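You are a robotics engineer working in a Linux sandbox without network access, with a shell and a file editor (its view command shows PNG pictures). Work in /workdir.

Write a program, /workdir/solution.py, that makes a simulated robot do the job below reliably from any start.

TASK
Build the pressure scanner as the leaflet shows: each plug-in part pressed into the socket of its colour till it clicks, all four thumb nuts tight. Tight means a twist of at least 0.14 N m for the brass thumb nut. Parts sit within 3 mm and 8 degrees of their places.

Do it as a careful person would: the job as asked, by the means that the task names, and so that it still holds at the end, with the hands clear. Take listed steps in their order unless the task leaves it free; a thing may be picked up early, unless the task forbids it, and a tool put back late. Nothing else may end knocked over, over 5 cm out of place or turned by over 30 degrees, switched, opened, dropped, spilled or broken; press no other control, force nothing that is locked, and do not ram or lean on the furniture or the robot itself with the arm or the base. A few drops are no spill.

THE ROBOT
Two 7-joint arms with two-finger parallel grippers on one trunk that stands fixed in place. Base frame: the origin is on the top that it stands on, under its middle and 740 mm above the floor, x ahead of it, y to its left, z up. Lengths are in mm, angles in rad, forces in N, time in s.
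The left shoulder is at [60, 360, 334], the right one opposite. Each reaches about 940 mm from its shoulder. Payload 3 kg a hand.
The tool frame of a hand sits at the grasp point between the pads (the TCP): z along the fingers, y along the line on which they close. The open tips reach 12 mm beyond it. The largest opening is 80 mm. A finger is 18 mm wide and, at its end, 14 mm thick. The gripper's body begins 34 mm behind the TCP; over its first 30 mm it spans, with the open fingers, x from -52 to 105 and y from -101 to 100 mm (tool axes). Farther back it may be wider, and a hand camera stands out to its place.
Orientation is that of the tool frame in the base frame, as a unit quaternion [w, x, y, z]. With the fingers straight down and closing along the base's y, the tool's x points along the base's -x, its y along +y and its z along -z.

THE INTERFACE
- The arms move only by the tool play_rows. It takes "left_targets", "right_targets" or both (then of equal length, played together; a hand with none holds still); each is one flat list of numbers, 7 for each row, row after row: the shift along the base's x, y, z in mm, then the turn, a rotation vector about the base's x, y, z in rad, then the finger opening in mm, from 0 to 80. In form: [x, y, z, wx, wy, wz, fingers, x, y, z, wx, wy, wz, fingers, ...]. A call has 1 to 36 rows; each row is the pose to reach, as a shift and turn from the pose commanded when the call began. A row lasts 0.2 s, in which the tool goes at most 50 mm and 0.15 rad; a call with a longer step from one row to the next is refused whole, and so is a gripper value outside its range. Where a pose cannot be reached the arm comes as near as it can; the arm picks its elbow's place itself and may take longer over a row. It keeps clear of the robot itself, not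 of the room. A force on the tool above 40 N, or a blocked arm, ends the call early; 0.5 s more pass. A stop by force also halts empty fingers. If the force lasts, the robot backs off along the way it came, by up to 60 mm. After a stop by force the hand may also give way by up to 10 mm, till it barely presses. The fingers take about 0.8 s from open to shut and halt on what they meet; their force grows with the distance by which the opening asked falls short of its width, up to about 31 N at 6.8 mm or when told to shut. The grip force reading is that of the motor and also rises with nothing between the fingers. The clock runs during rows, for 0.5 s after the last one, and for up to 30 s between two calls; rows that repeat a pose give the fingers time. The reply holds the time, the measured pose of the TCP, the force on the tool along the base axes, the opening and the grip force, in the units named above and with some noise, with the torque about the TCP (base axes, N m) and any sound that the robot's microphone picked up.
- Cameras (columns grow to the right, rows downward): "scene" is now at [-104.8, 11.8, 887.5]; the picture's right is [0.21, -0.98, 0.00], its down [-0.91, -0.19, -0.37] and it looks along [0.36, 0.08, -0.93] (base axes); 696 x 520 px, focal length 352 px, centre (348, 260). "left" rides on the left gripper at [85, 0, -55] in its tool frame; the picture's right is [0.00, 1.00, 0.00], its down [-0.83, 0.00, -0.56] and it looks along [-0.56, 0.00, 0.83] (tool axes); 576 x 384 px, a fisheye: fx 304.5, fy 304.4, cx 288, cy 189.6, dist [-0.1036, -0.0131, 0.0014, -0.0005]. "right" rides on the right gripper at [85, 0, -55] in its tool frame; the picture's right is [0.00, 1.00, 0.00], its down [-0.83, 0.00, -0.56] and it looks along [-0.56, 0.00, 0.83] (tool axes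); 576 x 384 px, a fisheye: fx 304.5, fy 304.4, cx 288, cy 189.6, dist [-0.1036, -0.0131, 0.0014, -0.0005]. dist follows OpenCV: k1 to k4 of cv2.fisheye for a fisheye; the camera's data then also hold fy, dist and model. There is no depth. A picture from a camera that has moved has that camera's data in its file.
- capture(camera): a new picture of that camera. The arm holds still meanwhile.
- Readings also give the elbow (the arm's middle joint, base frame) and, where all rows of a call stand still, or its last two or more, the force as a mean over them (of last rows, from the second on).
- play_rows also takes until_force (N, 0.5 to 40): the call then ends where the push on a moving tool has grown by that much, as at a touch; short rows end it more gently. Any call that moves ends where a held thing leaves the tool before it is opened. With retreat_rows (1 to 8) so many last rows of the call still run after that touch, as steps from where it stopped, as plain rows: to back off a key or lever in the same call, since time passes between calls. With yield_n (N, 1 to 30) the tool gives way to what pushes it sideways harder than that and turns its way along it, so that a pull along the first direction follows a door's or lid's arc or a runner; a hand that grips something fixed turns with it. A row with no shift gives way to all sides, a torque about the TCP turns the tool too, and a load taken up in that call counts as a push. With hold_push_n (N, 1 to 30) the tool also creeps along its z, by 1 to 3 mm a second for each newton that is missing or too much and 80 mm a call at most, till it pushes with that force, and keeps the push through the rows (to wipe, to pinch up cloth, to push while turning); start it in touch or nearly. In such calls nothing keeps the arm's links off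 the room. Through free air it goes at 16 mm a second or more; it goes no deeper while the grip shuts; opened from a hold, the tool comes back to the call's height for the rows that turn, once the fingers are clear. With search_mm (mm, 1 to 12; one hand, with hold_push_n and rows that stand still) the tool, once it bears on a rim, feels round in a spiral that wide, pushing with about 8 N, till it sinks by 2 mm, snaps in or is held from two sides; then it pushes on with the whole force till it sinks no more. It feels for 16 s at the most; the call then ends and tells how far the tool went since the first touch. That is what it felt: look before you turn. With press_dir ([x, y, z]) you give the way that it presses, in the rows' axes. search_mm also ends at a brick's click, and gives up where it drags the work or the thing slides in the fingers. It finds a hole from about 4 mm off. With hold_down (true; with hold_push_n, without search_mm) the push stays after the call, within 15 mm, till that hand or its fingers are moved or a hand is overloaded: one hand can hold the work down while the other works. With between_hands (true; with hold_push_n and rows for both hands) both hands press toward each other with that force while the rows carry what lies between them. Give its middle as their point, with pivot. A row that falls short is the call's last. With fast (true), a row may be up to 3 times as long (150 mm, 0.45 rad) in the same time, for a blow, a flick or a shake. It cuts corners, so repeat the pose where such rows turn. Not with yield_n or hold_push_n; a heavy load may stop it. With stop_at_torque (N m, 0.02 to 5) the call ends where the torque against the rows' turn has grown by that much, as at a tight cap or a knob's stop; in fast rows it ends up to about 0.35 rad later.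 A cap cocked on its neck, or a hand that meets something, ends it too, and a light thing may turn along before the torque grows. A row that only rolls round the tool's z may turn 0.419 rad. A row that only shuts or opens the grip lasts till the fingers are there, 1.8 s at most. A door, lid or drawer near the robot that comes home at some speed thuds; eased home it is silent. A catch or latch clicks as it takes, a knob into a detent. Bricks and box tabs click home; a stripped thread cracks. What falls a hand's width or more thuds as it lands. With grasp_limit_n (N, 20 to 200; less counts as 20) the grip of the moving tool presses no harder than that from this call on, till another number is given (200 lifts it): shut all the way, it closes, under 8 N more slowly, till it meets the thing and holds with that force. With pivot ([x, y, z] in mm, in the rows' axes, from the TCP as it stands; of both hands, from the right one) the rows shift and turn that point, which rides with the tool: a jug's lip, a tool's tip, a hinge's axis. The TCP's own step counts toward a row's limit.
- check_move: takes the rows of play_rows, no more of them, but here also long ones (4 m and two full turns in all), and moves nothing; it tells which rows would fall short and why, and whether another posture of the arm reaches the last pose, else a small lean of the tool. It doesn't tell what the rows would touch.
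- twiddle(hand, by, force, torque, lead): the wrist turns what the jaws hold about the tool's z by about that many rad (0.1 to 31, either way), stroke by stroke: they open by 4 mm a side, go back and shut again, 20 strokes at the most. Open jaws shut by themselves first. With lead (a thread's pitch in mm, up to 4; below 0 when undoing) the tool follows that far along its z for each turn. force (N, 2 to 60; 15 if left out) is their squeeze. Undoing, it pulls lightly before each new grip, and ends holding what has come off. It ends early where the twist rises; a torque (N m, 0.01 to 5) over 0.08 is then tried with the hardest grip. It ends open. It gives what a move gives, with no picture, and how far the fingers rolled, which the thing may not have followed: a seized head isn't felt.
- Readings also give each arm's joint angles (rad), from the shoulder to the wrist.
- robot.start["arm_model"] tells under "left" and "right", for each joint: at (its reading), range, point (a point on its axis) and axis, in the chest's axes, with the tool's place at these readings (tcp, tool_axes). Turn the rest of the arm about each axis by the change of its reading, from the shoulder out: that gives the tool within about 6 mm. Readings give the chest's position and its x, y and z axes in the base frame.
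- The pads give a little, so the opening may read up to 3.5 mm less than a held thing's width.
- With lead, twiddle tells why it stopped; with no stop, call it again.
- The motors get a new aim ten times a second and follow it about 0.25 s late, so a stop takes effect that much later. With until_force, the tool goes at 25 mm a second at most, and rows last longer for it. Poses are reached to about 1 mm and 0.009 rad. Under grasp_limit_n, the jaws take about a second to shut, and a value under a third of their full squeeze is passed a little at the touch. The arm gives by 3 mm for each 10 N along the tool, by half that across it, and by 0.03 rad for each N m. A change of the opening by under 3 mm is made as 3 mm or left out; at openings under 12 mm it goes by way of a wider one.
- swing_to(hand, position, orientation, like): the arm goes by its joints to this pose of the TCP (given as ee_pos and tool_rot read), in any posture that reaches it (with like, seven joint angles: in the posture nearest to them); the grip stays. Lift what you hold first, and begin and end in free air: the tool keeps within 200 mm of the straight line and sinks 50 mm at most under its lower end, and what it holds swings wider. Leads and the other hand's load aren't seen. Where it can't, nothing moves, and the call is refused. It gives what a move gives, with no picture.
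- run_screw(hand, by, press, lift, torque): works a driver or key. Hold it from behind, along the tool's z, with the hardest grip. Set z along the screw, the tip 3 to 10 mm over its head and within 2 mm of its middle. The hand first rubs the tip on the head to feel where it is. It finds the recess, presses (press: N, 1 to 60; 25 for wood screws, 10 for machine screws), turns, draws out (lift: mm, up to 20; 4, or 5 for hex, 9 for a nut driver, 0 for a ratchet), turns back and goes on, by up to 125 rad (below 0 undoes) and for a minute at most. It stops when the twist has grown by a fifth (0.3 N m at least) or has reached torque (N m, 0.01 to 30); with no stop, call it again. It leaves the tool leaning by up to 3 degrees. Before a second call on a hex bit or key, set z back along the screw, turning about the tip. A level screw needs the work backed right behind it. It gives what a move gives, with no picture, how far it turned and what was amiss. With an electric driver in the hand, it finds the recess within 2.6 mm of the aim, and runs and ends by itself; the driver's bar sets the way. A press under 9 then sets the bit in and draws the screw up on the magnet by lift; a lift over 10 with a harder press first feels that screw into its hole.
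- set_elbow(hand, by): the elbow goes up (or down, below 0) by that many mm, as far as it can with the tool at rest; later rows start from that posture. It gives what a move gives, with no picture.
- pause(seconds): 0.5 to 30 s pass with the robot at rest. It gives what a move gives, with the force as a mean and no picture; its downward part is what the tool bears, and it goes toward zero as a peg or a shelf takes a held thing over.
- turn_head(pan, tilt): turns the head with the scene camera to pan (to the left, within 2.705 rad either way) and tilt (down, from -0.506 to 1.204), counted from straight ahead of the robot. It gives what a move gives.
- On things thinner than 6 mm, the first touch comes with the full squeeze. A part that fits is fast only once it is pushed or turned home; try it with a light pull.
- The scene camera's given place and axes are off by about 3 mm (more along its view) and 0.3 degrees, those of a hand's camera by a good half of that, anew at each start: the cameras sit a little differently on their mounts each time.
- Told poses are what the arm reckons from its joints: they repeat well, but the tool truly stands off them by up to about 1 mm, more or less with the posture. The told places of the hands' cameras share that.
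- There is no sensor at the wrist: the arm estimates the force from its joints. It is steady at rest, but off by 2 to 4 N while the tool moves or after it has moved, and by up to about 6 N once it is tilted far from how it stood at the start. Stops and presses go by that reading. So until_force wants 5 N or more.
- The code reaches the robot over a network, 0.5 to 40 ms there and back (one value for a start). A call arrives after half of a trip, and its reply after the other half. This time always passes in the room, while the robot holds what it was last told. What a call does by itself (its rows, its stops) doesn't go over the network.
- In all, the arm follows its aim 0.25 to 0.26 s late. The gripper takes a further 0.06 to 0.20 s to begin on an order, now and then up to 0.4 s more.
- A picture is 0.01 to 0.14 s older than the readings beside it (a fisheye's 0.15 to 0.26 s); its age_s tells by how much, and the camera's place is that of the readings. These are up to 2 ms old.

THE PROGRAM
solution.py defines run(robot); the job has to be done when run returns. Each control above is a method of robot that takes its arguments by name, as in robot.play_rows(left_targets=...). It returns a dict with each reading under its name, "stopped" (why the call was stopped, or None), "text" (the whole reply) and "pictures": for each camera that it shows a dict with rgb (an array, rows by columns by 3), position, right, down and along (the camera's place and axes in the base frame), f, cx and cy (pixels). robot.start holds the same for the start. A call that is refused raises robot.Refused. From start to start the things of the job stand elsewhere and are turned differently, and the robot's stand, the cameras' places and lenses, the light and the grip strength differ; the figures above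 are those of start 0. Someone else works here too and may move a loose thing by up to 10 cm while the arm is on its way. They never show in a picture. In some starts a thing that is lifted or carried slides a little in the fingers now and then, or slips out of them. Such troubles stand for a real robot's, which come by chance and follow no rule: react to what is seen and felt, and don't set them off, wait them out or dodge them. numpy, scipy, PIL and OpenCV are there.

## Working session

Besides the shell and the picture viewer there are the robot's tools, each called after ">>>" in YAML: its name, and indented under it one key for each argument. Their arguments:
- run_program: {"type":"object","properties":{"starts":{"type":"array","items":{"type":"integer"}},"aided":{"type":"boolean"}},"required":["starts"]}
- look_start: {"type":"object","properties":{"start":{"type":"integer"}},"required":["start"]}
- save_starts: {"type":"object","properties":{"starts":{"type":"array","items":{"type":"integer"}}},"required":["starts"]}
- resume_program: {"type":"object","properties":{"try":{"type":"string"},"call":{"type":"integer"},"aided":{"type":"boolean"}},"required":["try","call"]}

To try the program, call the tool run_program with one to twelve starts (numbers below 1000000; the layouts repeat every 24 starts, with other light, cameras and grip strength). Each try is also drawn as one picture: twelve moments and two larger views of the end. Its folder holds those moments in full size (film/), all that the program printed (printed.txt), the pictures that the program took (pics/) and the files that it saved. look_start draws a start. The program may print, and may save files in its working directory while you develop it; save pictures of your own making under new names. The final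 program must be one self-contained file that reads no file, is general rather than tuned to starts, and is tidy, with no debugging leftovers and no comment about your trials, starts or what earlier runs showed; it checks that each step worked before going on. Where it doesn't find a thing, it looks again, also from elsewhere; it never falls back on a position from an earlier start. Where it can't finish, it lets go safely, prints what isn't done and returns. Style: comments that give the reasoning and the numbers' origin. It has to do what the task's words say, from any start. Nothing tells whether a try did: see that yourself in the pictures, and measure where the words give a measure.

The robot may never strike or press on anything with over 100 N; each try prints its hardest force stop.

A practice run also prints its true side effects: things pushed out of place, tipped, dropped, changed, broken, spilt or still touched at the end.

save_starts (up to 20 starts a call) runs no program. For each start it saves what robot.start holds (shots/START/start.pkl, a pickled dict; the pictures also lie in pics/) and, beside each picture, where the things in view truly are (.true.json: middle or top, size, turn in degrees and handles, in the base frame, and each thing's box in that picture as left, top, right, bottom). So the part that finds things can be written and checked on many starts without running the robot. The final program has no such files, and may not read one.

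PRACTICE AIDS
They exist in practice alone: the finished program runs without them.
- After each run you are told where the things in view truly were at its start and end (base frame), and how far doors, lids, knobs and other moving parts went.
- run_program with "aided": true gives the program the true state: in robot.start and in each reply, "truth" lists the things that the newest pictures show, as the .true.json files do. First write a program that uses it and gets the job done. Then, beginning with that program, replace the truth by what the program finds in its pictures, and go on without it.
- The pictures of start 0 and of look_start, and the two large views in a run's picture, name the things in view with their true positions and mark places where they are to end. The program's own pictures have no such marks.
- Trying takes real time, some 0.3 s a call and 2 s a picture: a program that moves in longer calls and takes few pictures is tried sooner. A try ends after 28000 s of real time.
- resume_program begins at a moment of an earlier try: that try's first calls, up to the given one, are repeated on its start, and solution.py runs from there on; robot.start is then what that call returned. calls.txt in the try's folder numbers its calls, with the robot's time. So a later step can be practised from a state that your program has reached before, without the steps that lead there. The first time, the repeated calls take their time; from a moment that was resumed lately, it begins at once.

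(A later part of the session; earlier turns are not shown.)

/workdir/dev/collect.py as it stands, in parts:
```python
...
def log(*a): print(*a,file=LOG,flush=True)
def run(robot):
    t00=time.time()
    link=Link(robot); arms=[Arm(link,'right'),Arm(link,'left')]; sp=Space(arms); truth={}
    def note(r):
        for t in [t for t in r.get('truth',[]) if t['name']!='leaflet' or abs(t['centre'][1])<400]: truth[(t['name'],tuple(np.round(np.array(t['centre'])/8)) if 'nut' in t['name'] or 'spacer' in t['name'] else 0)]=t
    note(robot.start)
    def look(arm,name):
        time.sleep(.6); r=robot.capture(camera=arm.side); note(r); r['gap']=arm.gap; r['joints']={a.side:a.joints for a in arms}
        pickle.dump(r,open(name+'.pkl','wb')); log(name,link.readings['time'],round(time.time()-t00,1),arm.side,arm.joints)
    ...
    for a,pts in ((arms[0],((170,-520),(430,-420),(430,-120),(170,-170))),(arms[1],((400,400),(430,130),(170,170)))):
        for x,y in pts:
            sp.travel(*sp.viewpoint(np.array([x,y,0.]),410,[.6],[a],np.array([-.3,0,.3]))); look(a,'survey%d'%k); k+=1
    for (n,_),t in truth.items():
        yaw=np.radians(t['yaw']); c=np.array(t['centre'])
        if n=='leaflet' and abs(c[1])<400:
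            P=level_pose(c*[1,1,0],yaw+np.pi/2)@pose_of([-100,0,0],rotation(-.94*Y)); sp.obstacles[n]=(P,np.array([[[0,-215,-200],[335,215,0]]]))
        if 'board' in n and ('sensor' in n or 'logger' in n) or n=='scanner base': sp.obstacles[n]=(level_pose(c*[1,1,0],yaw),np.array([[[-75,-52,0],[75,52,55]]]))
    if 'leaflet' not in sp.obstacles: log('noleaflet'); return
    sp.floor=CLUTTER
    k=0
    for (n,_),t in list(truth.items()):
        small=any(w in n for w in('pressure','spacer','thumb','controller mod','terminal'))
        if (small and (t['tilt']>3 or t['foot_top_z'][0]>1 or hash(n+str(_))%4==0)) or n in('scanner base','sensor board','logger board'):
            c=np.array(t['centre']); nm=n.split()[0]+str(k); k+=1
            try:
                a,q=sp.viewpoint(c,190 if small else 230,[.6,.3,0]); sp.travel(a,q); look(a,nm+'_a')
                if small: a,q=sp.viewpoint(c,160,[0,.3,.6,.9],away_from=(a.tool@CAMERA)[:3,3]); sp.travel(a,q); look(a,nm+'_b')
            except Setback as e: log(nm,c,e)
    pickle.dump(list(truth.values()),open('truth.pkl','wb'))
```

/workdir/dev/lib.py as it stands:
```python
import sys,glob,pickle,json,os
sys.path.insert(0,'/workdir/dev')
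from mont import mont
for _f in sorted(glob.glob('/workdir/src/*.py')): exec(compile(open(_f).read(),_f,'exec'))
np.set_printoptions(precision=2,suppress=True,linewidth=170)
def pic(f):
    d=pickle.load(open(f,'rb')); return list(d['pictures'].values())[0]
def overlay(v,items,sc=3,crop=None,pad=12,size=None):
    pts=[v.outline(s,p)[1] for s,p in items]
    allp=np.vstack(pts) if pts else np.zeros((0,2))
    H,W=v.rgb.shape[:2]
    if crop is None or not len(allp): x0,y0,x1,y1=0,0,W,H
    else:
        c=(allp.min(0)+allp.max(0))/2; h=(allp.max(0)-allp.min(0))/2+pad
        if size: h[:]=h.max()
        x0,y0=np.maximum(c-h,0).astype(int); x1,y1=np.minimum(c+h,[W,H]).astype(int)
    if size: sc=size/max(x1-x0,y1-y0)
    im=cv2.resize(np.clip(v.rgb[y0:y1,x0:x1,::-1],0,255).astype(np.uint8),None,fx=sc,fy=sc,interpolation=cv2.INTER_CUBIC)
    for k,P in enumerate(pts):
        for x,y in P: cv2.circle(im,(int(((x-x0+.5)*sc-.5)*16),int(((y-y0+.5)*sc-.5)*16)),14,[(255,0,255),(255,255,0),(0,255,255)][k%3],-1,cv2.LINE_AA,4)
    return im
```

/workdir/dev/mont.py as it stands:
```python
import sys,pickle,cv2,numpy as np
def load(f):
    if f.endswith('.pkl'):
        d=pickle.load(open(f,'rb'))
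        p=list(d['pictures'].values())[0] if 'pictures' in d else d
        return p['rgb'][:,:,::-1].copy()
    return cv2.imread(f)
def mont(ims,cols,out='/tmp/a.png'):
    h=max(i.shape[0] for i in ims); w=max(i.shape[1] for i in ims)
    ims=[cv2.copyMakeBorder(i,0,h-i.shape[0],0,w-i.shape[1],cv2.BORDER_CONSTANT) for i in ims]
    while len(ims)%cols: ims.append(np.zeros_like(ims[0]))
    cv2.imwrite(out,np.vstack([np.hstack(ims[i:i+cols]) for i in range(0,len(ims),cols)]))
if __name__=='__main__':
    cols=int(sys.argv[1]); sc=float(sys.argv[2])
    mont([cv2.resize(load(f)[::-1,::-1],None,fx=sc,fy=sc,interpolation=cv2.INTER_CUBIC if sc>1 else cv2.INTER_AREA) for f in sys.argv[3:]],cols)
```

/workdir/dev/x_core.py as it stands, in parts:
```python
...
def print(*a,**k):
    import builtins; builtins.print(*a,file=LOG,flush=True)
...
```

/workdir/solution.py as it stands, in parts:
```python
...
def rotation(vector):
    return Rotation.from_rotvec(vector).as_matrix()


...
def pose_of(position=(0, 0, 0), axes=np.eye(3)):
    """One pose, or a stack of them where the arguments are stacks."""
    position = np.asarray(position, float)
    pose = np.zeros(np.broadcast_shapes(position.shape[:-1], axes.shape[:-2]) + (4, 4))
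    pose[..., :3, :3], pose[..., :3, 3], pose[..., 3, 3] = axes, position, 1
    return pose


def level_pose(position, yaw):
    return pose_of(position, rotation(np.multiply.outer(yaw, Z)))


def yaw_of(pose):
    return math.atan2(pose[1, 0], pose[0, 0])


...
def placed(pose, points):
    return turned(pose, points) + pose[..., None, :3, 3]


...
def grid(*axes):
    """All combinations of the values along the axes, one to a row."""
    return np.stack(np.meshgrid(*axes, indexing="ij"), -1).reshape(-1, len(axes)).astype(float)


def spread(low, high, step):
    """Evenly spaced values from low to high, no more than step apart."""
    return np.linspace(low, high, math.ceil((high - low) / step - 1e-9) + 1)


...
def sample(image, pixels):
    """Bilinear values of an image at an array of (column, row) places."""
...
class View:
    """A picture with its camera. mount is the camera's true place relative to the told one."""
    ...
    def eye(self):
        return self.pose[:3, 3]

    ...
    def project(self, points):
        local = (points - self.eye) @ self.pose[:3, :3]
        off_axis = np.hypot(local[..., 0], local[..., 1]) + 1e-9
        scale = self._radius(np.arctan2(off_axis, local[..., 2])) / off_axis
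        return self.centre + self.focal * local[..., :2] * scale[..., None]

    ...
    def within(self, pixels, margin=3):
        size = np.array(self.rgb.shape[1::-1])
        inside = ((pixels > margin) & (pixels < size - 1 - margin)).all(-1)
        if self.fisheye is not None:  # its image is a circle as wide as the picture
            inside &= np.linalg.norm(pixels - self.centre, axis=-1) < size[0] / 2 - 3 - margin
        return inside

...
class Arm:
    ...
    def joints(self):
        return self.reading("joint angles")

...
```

View /tmp/a.png

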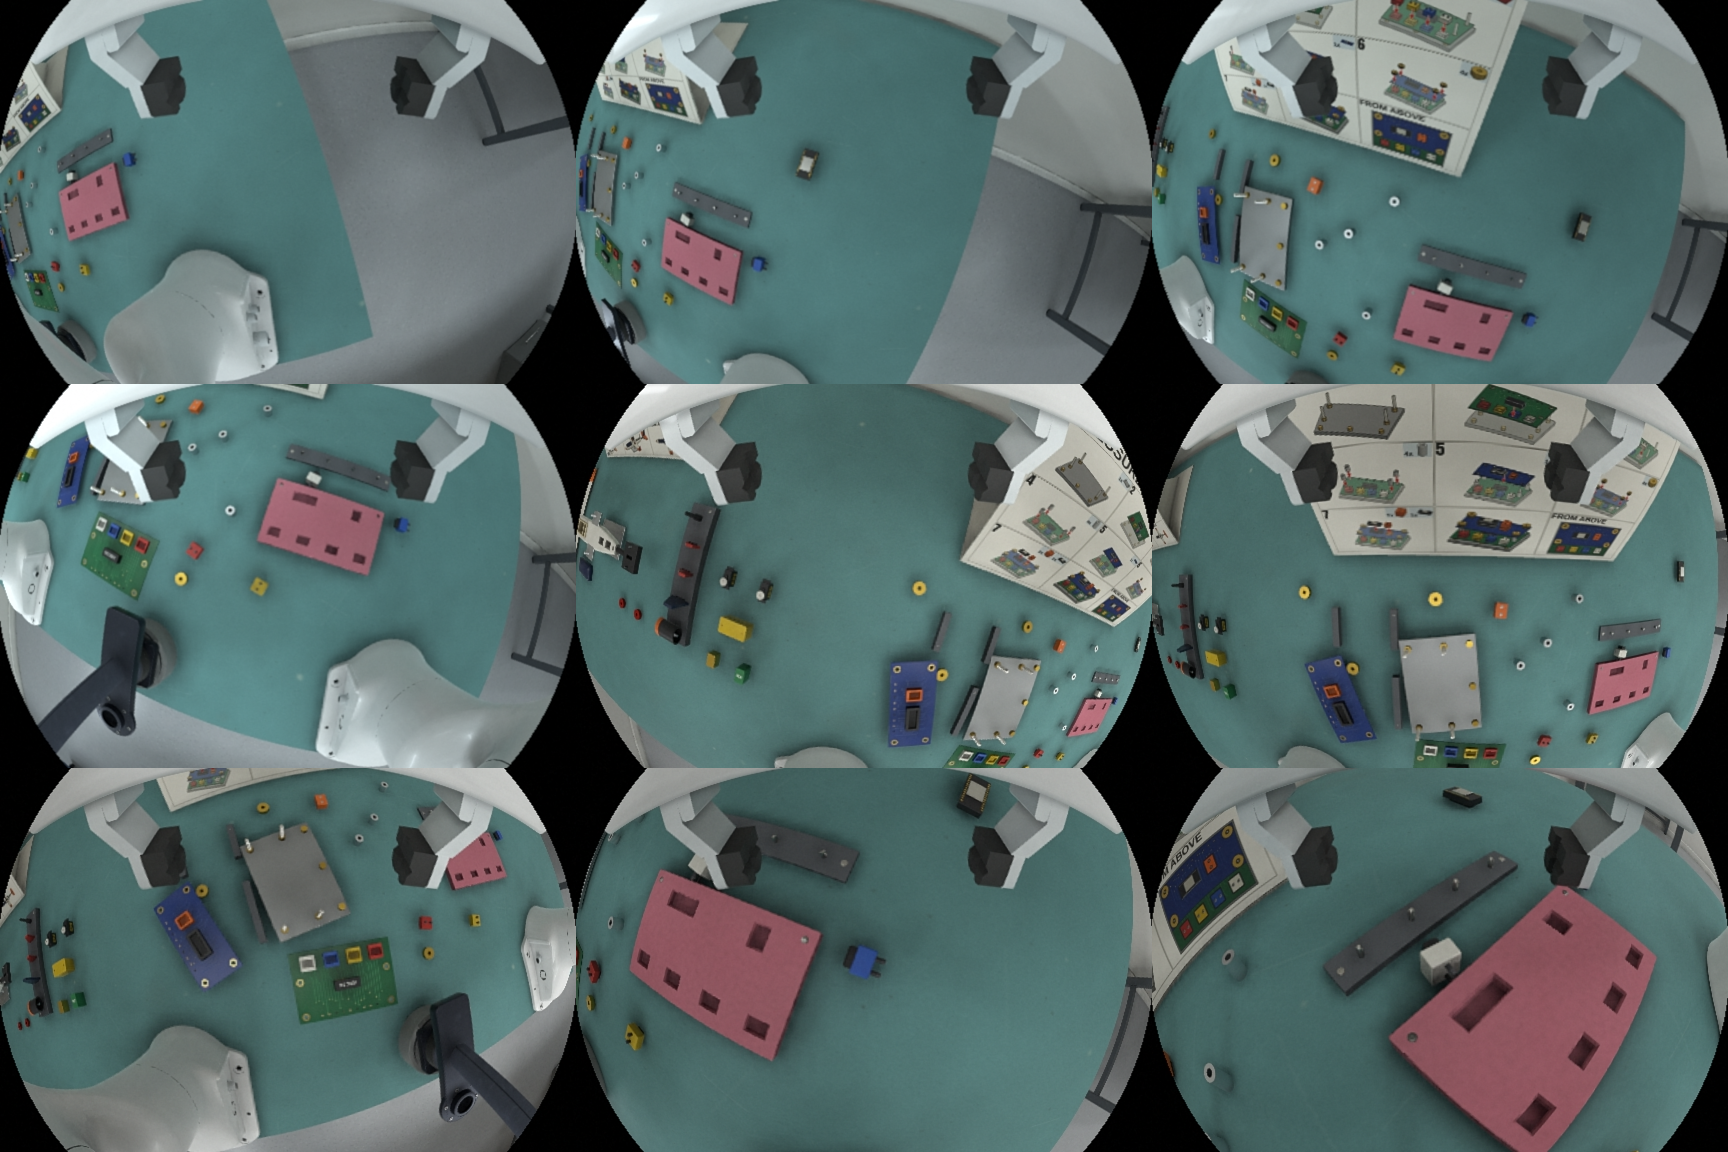

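```bash
cd /workdir && python3 - <<'E'
s=open('dev/collect.py').read()
s=s.replace("def run(robot):",'''def quick_leaflet(views):
    masks=[]
    for v in views:
        L=np.log(v.rgb+4); u=L[...,0]-L[...,1]; m=np.median(u[(u<-.3)&(np.abs(L[...,2]-L[...,1])<.3)]); masks.append(np.clip(u/m,0,1).astype(np.float32)*2-1)
    best=np.array([500,0,0.])
    for st,n in ((16,(9,16,3)),(4,(5,5,4))):
        G=best+grid(*[np.arange(-k,k+1) for k in n])*[st,st,st/250]; P=level_pose(G*[1,1,0],G[:,2])@pose_of([0,0,0],rotation(-.94*Y)); sc=0
        for d,sg in ((st*.7,-1),(-st*.7,1)):
            pts=np.vstack([grid([d],spread(-190,190,40),[0]),grid(spread(20,140,40),[-210+d,210-d],[0])]); W=placed(P,pts)
            for v,m in zip(views,masks): px=v.project(W); sc=sc+sg*(sample(m,px)*v.within(px)).sum(1)
        best=G[np.argmax(sc)]
    return P[np.argmax(sc)]
def run(robot):
    views=[]''')
s=s.replace("r['gap']=arm.gap;","r['gap']=arm.gap; views.append(View(r['pictures'][arm.side])); del views[7:];")
s=s.replace("    if 'leaflet' not in sp.obstacles: log('noleaflet'); return\n","""    P=quick_leaflet(views); log('leaflet',P[:3,3],yaw_of(P),sp.obstacles.get('leaflet',[np.eye(4)])[0][:3,3]); sp.obstacles['leaflet']=(P,np.array([[[0,-215,-200],[335,215,0]]]))
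""")
s=s.replace("log(nm,c,e)","log('SETBACK',nm,c,e,a.side,q.round(3).tolist(),a.joints.tolist())")
s=s.replace("hash(n+str(_))%4==0","hash(n+str(_))%2==0")
open('dev/collect.py','w').write(s)
E
cat src/*.py dev/collect.py > solution.py; cat > /tmp/t.py <<'E'
exec(open('/workdir/dev/lib.py').read()); os.chdir('/tmp'); exec(open('/workdir/dev/collect.py').read())
for s in (2,11):
    t=time.time(); P=quick_leaflet([View(pic(f'/workdir/runs/021_start{s}/survey{k}.pkl')) for k in range(7)]); print(P[:3,3],yaw_of(P),time.time()-t)
E
python3 /tmp/t.py
```

```text
[480. -36.   0.] -0.048 0.20976781845092773
[460.  68.   0.] -0.016 0.19883298873901367
```

>>> run_program:
  starts: [0,1,2,3,4,5,6,7,8,9,10,12]
  aided: true

```text
start 0: the program ran to its end; ended at 68 s after 53 calls; force stops 0; side effects: none; picture: runs/022_start0/film.png
truly, at the start (base frame, mm): scanner base middle [299.0, -36.0, 28.0], turned -89.0 degrees; sensor board middle [149.0, 67.0, 8.0], turned 84.0 degrees; logger board middle [313.0, 331.0, 14.0], turned -107.0 degrees; steel spacer middle [403.0, 130.0, 10.0], turned 47.0 degrees; steel spacer middle [294.0, -308.0, 10.0], turned 60.0 degrees; steel spacer middle [422.0, -91.0, 10.0], turned 149.0 degrees; red pressure sensor middle [177.0, -180.0, 12.0], turned -73.0 degrees; yellow pressure sensor middle [54.0, -154.0, 12.0], turned 172.0 degrees; blue pressure sensor middle [231.0, 230.0, 12.0], turned 23.0 degrees; white pressure sensor middle [336.0, 98.0, 12.0], turned -88.0 degrees; controller module middle [114.0, -98.0, 8.0], turned -16.0 degrees; terminal block middle [190.0, -73.0, 10.0], turned -65.0 degrees; brass thumb nut middle [263.0, 121.0, 6.0], turned -152.0 degrees; brass thumb nut middle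 [291.0, 74.0, 6.0], turned -154.0 degrees; brass thumb nut middle [352.0, 141.0, 6.0], turned 80.0 degrees; brass thumb nut middle [399.0, -243.0, 6.0], turned 2.0 degrees
truly, at the end (base frame, mm): scanner base middle [299.0, -36.0, 28.0], turned -89.0 degrees; sensor board middle [149.0, 67.0, 8.0], turned 84.0 degrees; logger board middle [313.0, 331.0, 14.0], turned -107.0 degrees; steel spacer middle [403.0, 130.0, 10.0], turned 47.0 degrees; steel spacer middle [294.0, -308.0, 10.0], turned 60.0 degrees; steel spacer middle [422.0, -91.0, 10.0], turned 149.0 degrees; steel spacer middle [175.0, -39.0, 10.0], turned 92.0 degrees; red pressure sensor middle [177.0, -180.0, 12.0], turned -73.0 degrees; yellow pressure sensor middle [54.0, -154.0, 12.0], turned 172.0 degrees; blue pressure sensor middle [231.0, 230.0, 12.0], turned 23.0 degrees; white pressure sensor middle [336.0, 98.0, 12.0], turned -88.0 degrees; controller module middle [114.0, -98.0, 8.0], turned -16.0 degrees; terminal block middle [190.0, -73.0, 10.0], turned -65.0 degrees; brass thumb nut middle [263.0, 121.0, 6.0], turned -152.0 degrees; brass thumb nut middle [291.0, 74.0, 6.0], turned -154.0 degrees; brass thumb nut middle [352.0, 141.0, 6.0], turned 80.0 degrees

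start 1: the program ran to its end; ended at 66 s after 68 calls; force stops 0; side effects: none; picture: runs/022_start1/film.png
truly, at the start (base frame, mm): scanner base middle [300.0, -80.0, 28.0], turned -90.0 degrees; sensor board middle [150.0, 168.0, 8.0], turned 116.0 degrees; logger board middle [454.0, 215.0, 6.0], turned -89.0 degrees; steel spacer middle [334.0, -181.0, 10.0], turned 55.0 degrees; steel spacer middle [406.0, -111.0, 10.0], turned 121.0 degrees; steel spacer middle [395.0, -444.0, 10.0], turned -155.0 degrees; yellow pressure sensor middle [78.0, -230.0, 12.0], turned -24.0 degrees; blue pressure sensor middle [254.0, 22.0, 12.0], turned -84.0 degrees; white pressure sensor middle [421.0, -151.0, 12.0], turned -166.0 degrees; controller module middle [418.0, -261.0, 8.0], turned 32.0 degrees; terminal block middle [34.0, -175.0, 10.0], turned 89.0 degrees; brass thumb nut middle [187.0, -159.0, 6.0], turned 92.0 degrees; brass thumb nut middle [95.0, 1.0, 6.0], turned -155.0 degrees; brass thumb nut middle [178.0, -223.0, 6.0], turned -172.0 degrees; brass thumb nut middle [410.0, -192.0, 6.0], turned -9.0 degrees; leaflet middle [584.0, -122.0, 133.0], turned -82.0 degrees
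truly, at the end (base frame, mm): scanner base middle [300.0, -80.0, 28.0], turned -90.0 degrees; sensor board middle [150.0, 168.0, 8.0], turned 116.0 degrees; logger board middle [454.0, 215.0, 6.0], turned -89.0 degrees; steel spacer middle [334.0, -181.0, 10.0], turned 55.0 degrees; steel spacer middle [76.0, -111.0, 10.0], turned 119.0 degrees; steel spacer middle [406.0, -111.0, 10.0], turned 121.0 degrees; steel spacer middle [395.0, -444.0, 10.0], turned -155.0 degrees; red pressure sensor middle [56.0, -72.0, 12.0], turned 145.0 degrees; yellow pressure sensor middle [78.0, -230.0, 12.0], turned -24.0 degrees; blue pressure sensor middle [254.0, 22.0, 12.0], turned -84.0 degrees; white pressure sensor middle [421.0, -151.0, 12.0], turned -166.0 degrees; controller module middle [418.0, -261.0, 8.0], turned 32.0 degrees; terminal block middle [34.0, -175.0, 10.0], turned 89.0 degrees; brass thumb nut middle [187.0, -159.0, 6.0], turned 92.0 degrees; brass thumb nut middle [95.0, 1.0, 6.0], turned -155.0 degrees; brass thumb nut middle [178.0, -223.0, 6.0], turned -172.0 degrees

start 2: the program ran to its end; ended at 104 s after 68 calls; force stops 1, the hardest at 40 N; side effects: none; picture: runs/022_start2/film.png
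truly, at the start (base frame, mm): scanner base middle [280.0, -84.0, 28.0], turned -90.0 degrees; sensor board middle [141.0, 153.0, 15.0], turned 27.0 degrees; logger board middle [375.0, 170.0, 20.0], turned -91.0 degrees; steel spacer middle [103.0, 24.0, 10.0], turned 107.0 degrees; steel spacer middle [293.0, -402.0, 10.0], turned -28.0 degrees; steel spacer middle [178.0, -51.0, 10.0], turned -179.0 degrees; steel spacer middle [100.0, -144.0, 10.0], turned 180.0 degrees; red pressure sensor middle [309.0, -368.0, 9.0], turned -45.0 degrees; yellow pressure sensor middle [373.0, -448.0, 12.0], turned -171.0 degrees; blue pressure sensor middle [374.0, 49.0, 12.0], turned -100.0 degrees; white pressure sensor middle [367.0, -155.0, 12.0], turned -138.0 degrees; controller module middle [424.0, -261.0, 8.0], turned -73.0 degrees; terminal block middle [320.0, -219.0, 8.0], turned 165.0 degrees; brass thumb nut middle [313.0, 139.0, 6.0], turned -77.0 degrees; brass thumb nut middle [155.0, -167.0, 6.0], turned -76.0 degrees; brass thumb nut middle [153.0, -265.0, 6.0], turned 60.0 degrees
truly, at the end (base frame, mm): scanner base middle [280.0, -84.0, 28.0], turned -90.0 degrees; sensor board middle [141.0, 153.0, 15.0], turned 27.0 degrees; logger board middle [375.0, 170.0, 20.0], turned -91.0 degrees; steel spacer middle [103.0, 24.0, 10.0], turned 107.0 degrees; steel spacer middle [293.0, -402.0, 10.0], turned -28.0 degrees; steel spacer middle [178.0, -51.0, 10.0], turned -179.0 degrees; steel spacer middle [100.0, -144.0, 10.0], turned 180.0 degrees; red pressure sensor middle [309.0, -368.0, 9.0], turned -45.0 degrees; yellow pressure sensor middle [373.0, -448.0, 12.0], turned -171.0 degrees; blue pressure sensor middle [374.0, 49.0, 12.0], turned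 -100.0 degrees; white pressure sensor middle [367.0, -155.0, 12.0], turned -138.0 degrees; controller module middle [424.0, -261.0, 8.0], turned -73.0 degrees; terminal block middle [320.0, -219.0, 8.0], turned 165.0 degrees; brass thumb nut middle [313.0, 139.0, 6.0], turned -77.0 degrees; brass thumb nut middle [155.0, -167.0, 6.0], turned -76.0 degrees; brass thumb nut middle [153.0, -265.0, 6.0], turned 60.0 degrees

start 3: the program ran to its end; ended at 118 s after 89 calls; force stops 0; side effects: none; picture: runs/022_start3/film.png
truly, at the start (base frame, mm): scanner base middle [300.0, -75.0, 28.0], turned -159.0 degrees; sensor board middle [139.0, 128.0, 15.0], turned -116.0 degrees; logger board middle [423.0, 216.0, 14.0], turned 9.0 degrees; steel spacer middle [464.0, -347.0, 10.0], turned -60.0 degrees; steel spacer middle [106.0, -165.0, 10.0], turned -78.0 degrees; steel spacer middle [197.0, -186.0, 10.0], turned -14.0 degrees; steel spacer middle [388.0, -326.0, 10.0], turned 32.0 degrees; red pressure sensor middle [473.0, -436.0, 12.0], turned -42.0 degrees; yellow pressure sensor middle [161.0, -220.0, 12.0], turned 176.0 degrees; blue pressure sensor middle [415.0, -381.0, 12.0], turned 20.0 degrees; white pressure sensor middle [71.0, -123.0, 12.0], turned -147.0 degrees; controller module middle [122.0, -89.0, 8.0], turned 51.0 degrees; terminal block middle [157.0, -40.0, 10.0], turned -103.0 degrees; brass thumb nut middle [212.0, 244.0, 6.0], turned -84.0 degrees; brass thumb nut middle [420.0, 38.0, 6.0], turned 64.0 degrees; brass thumb nut middle [318.0, -454.0, 6.0], turned -121.0 degrees
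truly, at the end (base frame, mm): scanner base middle [300.0, -75.0, 28.0], turned -159.0 degrees; sensor board middle [139.0, 128.0, 15.0], turned -116.0 degrees; logger board middle [423.0, 216.0, 14.0], turned 9.0 degrees; steel spacer middle [464.0, -347.0, 10.0], turned -60.0 degrees; steel spacer middle [106.0, -165.0, 10.0], turned -78.0 degrees; steel spacer middle [197.0, -186.0, 10.0], turned -14.0 degrees; steel spacer middle [388.0, -326.0, 10.0], turned 32.0 degrees; red pressure sensor middle [473.0, -436.0, 12.0], turned -42.0 degrees; yellow pressure sensor middle [161.0, -220.0, 12.0], turned 176.0 degrees; blue pressure sensor middle [415.0, -381.0, 12.0], turned 20.0 degrees; white pressure sensor middle [71.0, -123.0, 12.0], turned -147.0 degrees; controller module middle [122.0, -89.0, 8.0], turned 51.0 degrees; terminal block middle [157.0, -40.0, 10.0], turned -103.0 degrees; brass thumb nut middle [212.0, 244.0, 6.0], turned -84.0 degrees; brass thumb nut middle [420.0, 38.0, 6.0], turned 64.0 degrees; brass thumb nut middle [318.0, -454.0, 6.0], turned -121.0 degrees

start 4: the program ran to its end; ended at 74 s after 65 calls; force stops 0; side effects: none; picture: runs/022_start4/film.png
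truly, at the start (base frame, mm): scanner base middle [336.0, 13.0, 28.0], turned -85.0 degrees; sensor board middle [200.0, 207.0, 21.0], turned 125.0 degrees; logger board middle [448.0, 283.0, 14.0], turned -159.0 degrees; steel spacer middle [145.0, -75.0, 10.0], turned -165.0 degrees; steel spacer middle [138.0, -173.0, 10.0], turned 5.0 degrees; steel spacer middle [83.0, -134.0, 10.0], turned -145.0 degrees; steel spacer middle [188.0, -96.0, 10.0], turned 142.0 degrees; red pressure sensor middle [461.0, -318.0, 12.0], turned 102.0 degrees; yellow pressure sensor middle [391.0, -219.0, 12.0], turned -15.0 degrees; blue pressure sensor middle [38.0, -169.0, 12.0], turned -31.0 degrees; white pressure sensor middle [319.0, -204.0, 12.0], turned 157.0 degrees; controller module middle [495.0, -270.0, 8.0], turned -5.0 degrees; terminal block middle [189.0, 30.0, 10.0], turned -159.0 degrees; brass thumb nut middle [137.0, 34.0, 6.0], turned 50.0 degrees; brass thumb nut middle [410.0, -150.0, 6.0], turned -106.0 degrees; brass thumb nut middle [217.0, -28.0, 6.0], turned 92.0 degrees
truly, at the end (base frame, mm): scanner base middle [336.0, 13.0, 28.0], turned -85.0 degrees; sensor board middle [200.0, 207.0, 21.0], turned 125.0 degrees; logger board middle [448.0, 283.0, 14.0], turned -159.0 degrees; steel spacer middle [145.0, -75.0, 10.0], turned -165.0 degrees; steel spacer middle [138.0, -173.0, 10.0], turned 5.0 degrees; steel spacer middle [83.0, -134.0, 10.0], turned -145.0 degrees; steel spacer middle [188.0, -96.0, 10.0], turned 142.0 degrees; red pressure sensor middle [461.0, -318.0, 12.0], turned 102.0 degrees; yellow pressure sensor middle [391.0, -219.0, 12.0], turned -15.0 degrees; blue pressure sensor middle [38.0, -169.0, 12.0], turned -31.0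 degrees; white pressure sensor middle [319.0, -204.0, 12.0], turned 157.0 degrees; controller module middle [495.0, -270.0, 8.0], turned -5.0 degrees; terminal block middle [189.0, 30.0, 10.0], turned -159.0 degrees; brass thumb nut middle [137.0, 34.0, 6.0], turned 50.0 degrees; brass thumb nut middle [410.0, -150.0, 6.0], turned -106.0 degrees; brass thumb nut middle [217.0, -28.0, 6.0], turned 92.0 degrees

start 5: the program ran to its end; ended at 78 s after 55 calls; force stops 0; side effects: none; picture: runs/022_start5/film.png
truly, at the start (base frame, mm): scanner base middle [344.0, -33.0, 28.0], turned 30.0 degrees; sensor board middle [155.0, 126.0, 16.0], turned -4.0 degrees; logger board middle [440.0, 234.0, 6.0], turned -26.0 degrees; steel spacer middle [189.0, -160.0, 10.0], turned 43.0 degrees; steel spacer middle [85.0, -220.0, 10.0], turned 25.0 degrees; steel spacer middle [206.0, -384.0, 10.0], turned 112.0 degrees; steel spacer middle [37.0, -111.0, 10.0], turned 5.0 degrees; red pressure sensor middle [170.0, -119.0, 12.0], turned -3.0 degrees; yellow pressure sensor middle [385.0, -393.0, 12.0], turned 145.0 degrees; blue pressure sensor middle [395.0, -142.0, 12.0], turned -82.0 degrees; white pressure sensor middle [386.0, -458.0, 12.0], turned -163.0 degrees; controller module middle [284.0, -466.0, 8.0], turned 67.0 degrees; terminal block middle [425.0, -350.0, 10.0], turned -56.0 degrees; brass thumb nut middle [159.0, -233.0, 6.0], turned -94.0 degrees; brass thumb nut middle [394.0, -190.0, 6.0], turned 43.0 degrees; brass thumb nut middle [415.0, -279.0, 6.0], turned 171.0 degrees
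truly, at the end (base frame, mm): scanner base middle [344.0, -33.0, 28.0], turned 30.0 degrees; sensor board middle [155.0, 126.0, 16.0], turned -4.0 degrees; logger board middle [440.0, 234.0, 6.0], turned -26.0 degrees; steel spacer middle [189.0, -160.0, 10.0], turned 43.0 degrees; steel spacer middle [85.0, -220.0, 10.0], turned 25.0 degrees; steel spacer middle [206.0, -384.0, 10.0], turned 112.0 degrees; steel spacer middle [37.0, -111.0, 10.0], turned 5.0 degrees; red pressure sensor middle [170.0, -119.0, 12.0], turned -3.0 degrees; yellow pressure sensor middle [385.0, -393.0, 12.0], turned 145.0 degrees; blue pressure sensor middle [395.0, -142.0, 12.0], turned -82.0 degrees; white pressure sensor middle [386.0, -458.0, 12.0], turned -163.0 degrees; controller module middle [284.0, -466.0, 8.0], turned 67.0 degrees; terminal block middle [425.0, -350.0, 10.0], turned -56.0 degrees; brass thumb nut middle [159.0, -233.0, 6.0], turned -94.0 degrees; brass thumb nut middle [394.0, -190.0, 6.0], turned 43.0 degrees; brass thumb nut middle [415.0, -279.0, 6.0], turned 171.0 degrees

start 6: the program ran to its end; ended at 45 s after 41 calls; force stops 0; side effects: none; picture: runs/022_start6/film.png
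truly, at the start (base frame, mm): scanner base middle [370.0, 48.0, 28.0], turned -94.0 degrees; sensor board middle [242.0, 228.0, 22.0], turned -97.0 degrees; logger board middle [370.0, 269.0, 20.0], turned -96.0 degrees; steel spacer middle [283.0, 60.0, 10.0], turned -56.0 degrees; steel spacer middle [368.0, -225.0, 6.0], turned -84.0 degrees; steel spacer middle [147.0, -242.0, 10.0], turned -159.0 degrees; steel spacer middle [207.0, -65.0, 10.0], turned 79.0 degrees; red pressure sensor middle [176.0, 54.0, 12.0], turned 84.0 degrees; yellow pressure sensor middle [63.0, -113.0, 12.0], turned 31.0 degrees; blue pressure sensor middle [288.0, -80.0, 12.0], turned 47.0 degrees; white pressure sensor middle [100.0, 73.0, 12.0], turned -99.0 degrees; controller module middle [510.0, -324.0, 8.0], turned 22.0 degrees; terminal block middle [436.0, -268.0, 10.0], turned 30.0 degrees; brass thumb nut middle [201.0, 18.0, 6.0], turned 8.0 degrees; brass thumb nut middle [273.0, -31.0, 6.0], turned -25.0 degrees; brass thumb nut middle [175.0, 188.0, 6.0], turned 84.0 degrees
truly, at the end (base frame, mm): scanner base middle [370.0, 48.0, 28.0], turned -94.0 degrees; sensor board middle [242.0, 228.0, 22.0], turned -97.0 degrees; steel spacer middle [283.0, 60.0, 10.0], turned -56.0 degrees; steel spacer middle [368.0, -225.0, 6.0], turned -84.0 degrees; steel spacer middle [147.0, -242.0, 10.0], turned -159.0 degrees; steel spacer middle [207.0, -65.0, 10.0], turned 79.0 degrees; red pressure sensor middle [176.0, 54.0, 12.0], turned 84.0 degrees; yellow pressure sensor middle [63.0, -113.0, 12.0], turned 31.0 degrees; blue pressure sensor middle [288.0, -80.0, 12.0], turned 47.0 degrees; white pressure sensor middle [100.0, 73.0, 12.0], turned -99.0 degrees;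 controller module middle [510.0, -324.0, 8.0], turned 22.0 degrees; terminal block middle [436.0, -268.0, 10.0], turned 30.0 degrees; brass thumb nut middle [201.0, 18.0, 6.0], turned 8.0 degrees; brass thumb nut middle [273.0, -31.0, 6.0], turned -25.0 degrees; brass thumb nut middle [175.0, 188.0, 6.0], turned 84.0 degrees; brass thumb nut middle [344.0, -332.0, 6.0], turned 57.0 degrees

start 7: the program ran to its end; ended at 61 s after 45 calls; force stops 0; side effects: none; picture: runs/022_start7/film.png
truly, at the start (base frame, mm): scanner base middle [265.0, 48.0, 28.0], turned 100.0 degrees; sensor board middle [203.0, 215.0, 21.0], turned 17.0 degrees; logger board middle [385.0, 260.0, 20.0], turned -79.0 degrees; steel spacer middle [168.0, -169.0, 10.0], turned -109.0 degrees; steel spacer middle [352.0, -217.0, 16.0], turned -99.0 degrees; steel spacer middle [118.0, -147.0, 10.0], turned 15.0 degrees; steel spacer middle [203.0, -75.0, 10.0], turned 122.0 degrees; red pressure sensor middle [417.0, -331.0, 12.0], turned 80.0 degrees; yellow pressure sensor middle [308.0, -312.0, 12.0], turned 105.0 degrees; blue pressure sensor middle [112.0, -75.0, 12.0], turned -43.0 degrees; white pressure sensor middle [154.0, -210.0, 12.0], turned 103.0 degrees; controller module middle [406.0, -121.0, 8.0], turned 17.0 degrees; terminal block middle [94.0, -34.0, 10.0], turned 44.0 degrees; brass thumb nut middle [437.0, 51.0, 6.0], turned 121.0 degrees; brass thumb nut middle [404.0, -24.0, 6.0], turned 72.0 degrees; brass thumb nut middle [122.0, 83.0, 6.0], turned -44.0 degrees
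truly, at the end (base frame, mm): scanner base middle [265.0, 48.0, 28.0], turned 100.0 degrees; sensor board middle [203.0, 215.0, 21.0], turned 17.0 degrees; logger board middle [385.0, 260.0, 20.0], turned -79.0 degrees; steel spacer middle [168.0, -169.0, 10.0], turned -109.0 degrees; steel spacer middle [352.0, -217.0, 16.0], turned -99.0 degrees; steel spacer middle [118.0, -147.0, 10.0], turned 15.0 degrees; steel spacer middle [203.0, -75.0, 10.0], turned 122.0 degrees; yellow pressure sensor middle [308.0, -312.0, 12.0], turned 105.0 degrees; blue pressure sensor middle [112.0, -75.0, 12.0], turned -43.0 degrees; white pressure sensor middle [154.0, -210.0, 12.0], turned 103.0 degrees; controller module middle [406.0, -121.0, 8.0], turned 17.0 degrees; terminal block middle [94.0, -34.0, 10.0], turned 44.0 degrees; brass thumb nut middle [437.0, 51.0, 6.0], turned 121.0 degrees; brass thumb nut middle [404.0, -24.0, 6.0], turned 72.0 degrees; brass thumb nut middle [122.0, 83.0, 6.0], turned -44.0 degrees; leaflet middle [586.0, 0.0, 133.0], turned -93.0 degrees

start 8: the program ran to its end; ended at 59 s after 41 calls; force stops 7, the hardest at 80 N; side effects: none; picture: runs/022_start8/film.png
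truly, at the start (base frame, mm): scanner base middle [330.0, -21.0, 28.0], turned -84.0 degrees; sensor board middle [218.0, 219.0, 16.0], turned -165.0 degrees; logger board middle [364.0, 151.0, 20.0], turned -93.0 degrees; steel spacer middle [424.0, 53.0, 10.0], turned 136.0 degrees; steel spacer middle [326.0, -382.0, 6.0], turned 125.0 degrees; steel spacer middle [352.0, -246.0, 16.0], turned 71.0 degrees; steel spacer middle [394.0, -296.0, 10.0], turned -124.0 degrees; red pressure sensor middle [223.0, -126.0, 12.0], turned -96.0 degrees; yellow pressure sensor middle [251.0, -471.0, 12.0], turned 20.0 degrees; blue pressure sensor middle [103.0, 4.0, 12.0], turned 75.0 degrees; white pressure sensor middle [172.0, -195.0, 12.0], turned -38.0 degrees; controller module middle [441.0, -11.0, 8.0], turned 80.0 degrees; terminal block middle [380.0, -187.0, 10.0], turned -148.0 degrees; brass thumb nut middle [300.0, -173.0, 6.0], turned -69.0 degrees; brass thumb nut middle [159.0, -14.0, 6.0], turned 120.0 degrees; brass thumb nut middle [399.0, -247.0, 6.0], turned 109.0 degrees
truly, at the end (base frame, mm): scanner base middle [317.0, -22.0, 28.0], turned -83.0 degrees; sensor board middle [218.0, 219.0, 16.0], turned -165.0 degrees; logger board middle [364.0, 151.0, 20.0], turned -93.0 degrees; steel spacer middle [365.0, 60.0, 10.0], turned 122.0 degrees; steel spacer middle [326.0, -382.0, 6.0], turned 125.0 degrees; steel spacer middle [352.0, -246.0, 16.0], turned 71.0 degrees; steel spacer middle [374.0, -303.0, 6.0], turned -57.0 degrees; red pressure sensor middle [223.0, -126.0, 12.0], turned -96.0 degrees; yellow pressure sensor middle [251.0, -471.0, 12.0], turned 20.0 degrees; blue pressure sensor middle [103.0, 4.0, 12.0], turned 75.0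 degrees; white pressure sensor middle [172.0, -195.0, 12.0], turned -38.0 degrees; controller module middle [373.0, -42.0, 21.0], turned 96.0 degrees; terminal block middle [371.0, -189.0, 10.0], turned 159.0 degrees; brass thumb nut middle [300.0, -173.0, 6.0], turned -69.0 degrees; brass thumb nut middle [159.0, -14.0, 6.0], turned 120.0 degrees; brass thumb nut middle [374.0, -252.0, 6.0], turned 80.0 degrees

start 9: the program ran to its end; ended at 83 s after 69 calls; force stops 0; side effects: none; picture: runs/022_start9/film.png
truly, at the start (base frame, mm): scanner base middle [291.0, 15.0, 28.0], turned 93.0 degrees; sensor board middle [140.0, 153.0, 15.0], turned -112.0 degrees; logger board middle [423.0, 307.0, 6.0], turned 127.0 degrees; steel spacer middle [139.0, -224.0, 10.0], turned -22.0 degrees; steel spacer middle [337.0, -365.0, 10.0], turned -113.0 degrees; steel spacer middle [432.0, -162.0, 10.0], turned 102.0 degrees; steel spacer middle [431.0, -266.0, 10.0], turned -164.0 degrees; red pressure sensor middle [183.0, -59.0, 12.0], turned 7.0 degrees; yellow pressure sensor middle [116.0, -16.0, 12.0], turned -80.0 degrees; blue pressure sensor middle [370.0, -310.0, 12.0], turned 178.0 degrees; controller module middle [407.0, -89.0, 8.0], turned -9.0 degrees; terminal block middle [400.0, -200.0, 10.0], turned 46.0 degrees; brass thumb nut middle [96.0, -200.0, 6.0], turned 84.0 degrees; brass thumb nut middle [114.0, -162.0, 6.0], turned 13.0 degrees; brass thumb nut middle [414.0, -43.0, 6.0], turned -157.0 degrees; brass thumb nut middle [461.0, -335.0, 6.0], turned 147.0 degrees
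truly, at the end (base frame, mm): scanner base middle [291.0, 15.0, 28.0], turned 93.0 degrees; sensor board middle [140.0, 153.0, 15.0], turned -112.0 degrees; logger board middle [423.0, 307.0, 6.0], turned 127.0 degrees; steel spacer middle [139.0, -224.0, 10.0], turned -22.0 degrees; steel spacer middle [337.0, -365.0, 10.0], turned -113.0 degrees; steel spacer middle [432.0, -162.0, 10.0], turned 102.0 degrees; steel spacer middle [431.0, -266.0, 10.0], turned -164.0 degrees; red pressure sensor middle [183.0, -59.0, 12.0], turned 7.0 degrees; yellow pressure sensor middle [116.0, -16.0, 12.0], turned -80.0 degrees; blue pressure sensor middle [370.0, -310.0, 12.0], turned 178.0 degrees; white pressure sensor middle [76.0, -28.0, 12.0], turned -81.0 degrees; controller module middle [407.0, -89.0, 8.0], turned -9.0 degrees; terminal block middle [400.0, -200.0, 10.0], turned 46.0 degrees; brass thumb nut middle [96.0, -200.0, 6.0], turned 84.0 degrees; brass thumb nut middle [114.0, -162.0, 6.0], turned 13.0 degrees; brass thumb nut middle [414.0, -43.0, 6.0], turned -157.0 degrees

start 10: the program ran to its end; ended at 66 s after 45 calls; force stops 1, the hardest at 40 N; side effects: none; picture: runs/022_start10/film.png
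truly, at the start (base frame, mm): scanner base middle [314.0, -175.0, 28.0], turned 59.0 degrees; sensor board middle [197.0, 11.0, 19.0], turned -24.0 degrees; logger board middle [495.0, 80.0, 6.0], turned 36.0 degrees; steel spacer middle [439.0, -266.0, 10.0], turned 129.0 degrees; steel spacer middle [375.0, 9.0, 10.0], turned -138.0 degrees; steel spacer middle [139.0, -153.0, 10.0], turned -167.0 degrees; steel spacer middle [403.0, -381.0, 10.0], turned 168.0 degrees; red pressure sensor middle [399.0, -531.0, 12.0], turned 84.0 degrees; yellow pressure sensor middle [311.0, -401.0, 12.0], turned 77.0 degrees; blue pressure sensor middle [294.0, -543.0, 12.0], turned 55.0 degrees; white pressure sensor middle [342.0, -532.0, 12.0], turned 78.0 degrees; controller module middle [28.0, -230.0, 8.0], turned -153.0 degrees; terminal block middle [210.0, -557.0, 10.0], turned -52.0 degrees; brass thumb nut middle [288.0, 172.0, 6.0], turned -10.0 degrees; brass thumb nut middle [290.0, -54.0, 6.0], turned -23.0 degrees; brass thumb nut middle [179.0, -217.0, 6.0], turned 148.0 degrees
truly, at the end (base frame, mm): scanner base middle [314.0, -175.0, 28.0], turned 59.0 degrees; sensor board middle [197.0, 11.0, 19.0], turned -24.0 degrees; logger board middle [495.0, 80.0, 6.0], turned 36.0 degrees; steel spacer middle [422.0, -268.0, 10.0], turned 108.0 degrees; steel spacer middle [375.0, 9.0, 10.0], turned -138.0 degrees; steel spacer middle [139.0, -153.0, 10.0], turned -167.0 degrees; steel spacer middle [403.0, -381.0, 10.0], turned 168.0 degrees; yellow pressure sensor middle [311.0, -401.0, 12.0], turned 77.0 degrees; controller module middle [28.0, -230.0, 8.0], turned -153.0 degrees; brass thumb nut middle [288.0, 172.0, 6.0], turned -10.0 degrees;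 brass thumb nut middle [290.0, -54.0, 6.0], turned -23.0 degrees; brass thumb nut middle [179.0, -217.0, 6.0], turned 148.0 degrees; tail servo middle [345.0, 325.0, 15.0], turned 0.0 degrees; receiver middle [215.0, 330.0, 15.0], turned -90.0 degrees; flight battery middle [280.0, 355.0, 15.0], turned -90.0 degrees; leaflet middle [593.0, -381.0, 133.0], turned -82.0 degrees

start 12: the program ran to its end; ended at 79 s after 69 calls; force stops 0; side effects: none; picture: runs/022_start12/film.png
truly, at the start (base frame, mm): scanner base middle [312.0, 76.0, 28.0], turned 93.0 degrees; sensor board middle [219.0, 323.0, 22.0], turned 51.0 degrees; logger board middle [130.0, 129.0, 6.0], turned -128.0 degrees; steel spacer middle [280.0, -265.0, 10.0], turned 165.0 degrees; steel spacer middle [261.0, -346.0, 10.0], turned 90.0 degrees; steel spacer middle [97.0, -175.0, 10.0], turned -166.0 degrees; steel spacer middle [413.0, 150.0, 10.0], turned 13.0 degrees; red pressure sensor middle [307.0, -57.0, 12.0], turned 4.0 degrees; yellow pressure sensor middle [159.0, -43.0, 12.0], turned 147.0 degrees; blue pressure sensor middle [113.0, 16.0, 12.0], turned -132.0 degrees; white pressure sensor middle [534.0, -150.0, 12.0], turned 35.0 degrees; controller module middle [409.0, -224.0, 8.0], turned 25.0 degrees; terminal block middle [290.0, -309.0, 10.0], turned -15.0 degrees; brass thumb nut middle [116.0, -58.0, 6.0], turned -66.0 degrees; brass thumb nut middle [397.0, 14.0, 6.0], turned -64.0 degrees; brass thumb nut middle [199.0, 2.0, 6.0], turned -171.0 degrees
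truly, at the end (base frame, mm): scanner base middle [312.0, 76.0, 28.0], turned 93.0 degrees; sensor board middle [219.0, 323.0, 22.0], turned 51.0 degrees; logger board middle [130.0, 129.0, 6.0], turned -128.0 degrees; steel spacer middle [280.0, -265.0, 10.0], turned 165.0 degrees; steel spacer middle [261.0, -346.0, 10.0], turned 90.0 degrees; steel spacer middle [97.0, -175.0, 10.0], turned -166.0 degrees; steel spacer middle [413.0, 150.0, 10.0], turned 13.0 degrees; red pressure sensor middle [307.0, -57.0, 12.0], turned 4.0 degrees; yellow pressure sensor middle [159.0, -43.0, 12.0], turned 147.0 degrees; blue pressure sensor middle [113.0, 16.0, 12.0], turned -132.0 degrees; white pressure sensor middle [534.0, -150.0, 12.0], turned 35.0 degrees; controller module middle [409.0, -224.0, 8.0], turned 25.0 degrees; terminal block middle [290.0, -309.0, 10.0], turned -15.0 degrees; brass thumb nut middle [116.0, -58.0, 6.0], turned -66.0 degrees; brass thumb nut middle [397.0, 14.0, 6.0], turned -64.0 degrees; brass thumb nut middle [199.0, 2.0, 6.0], turned -171.0 degrees
```

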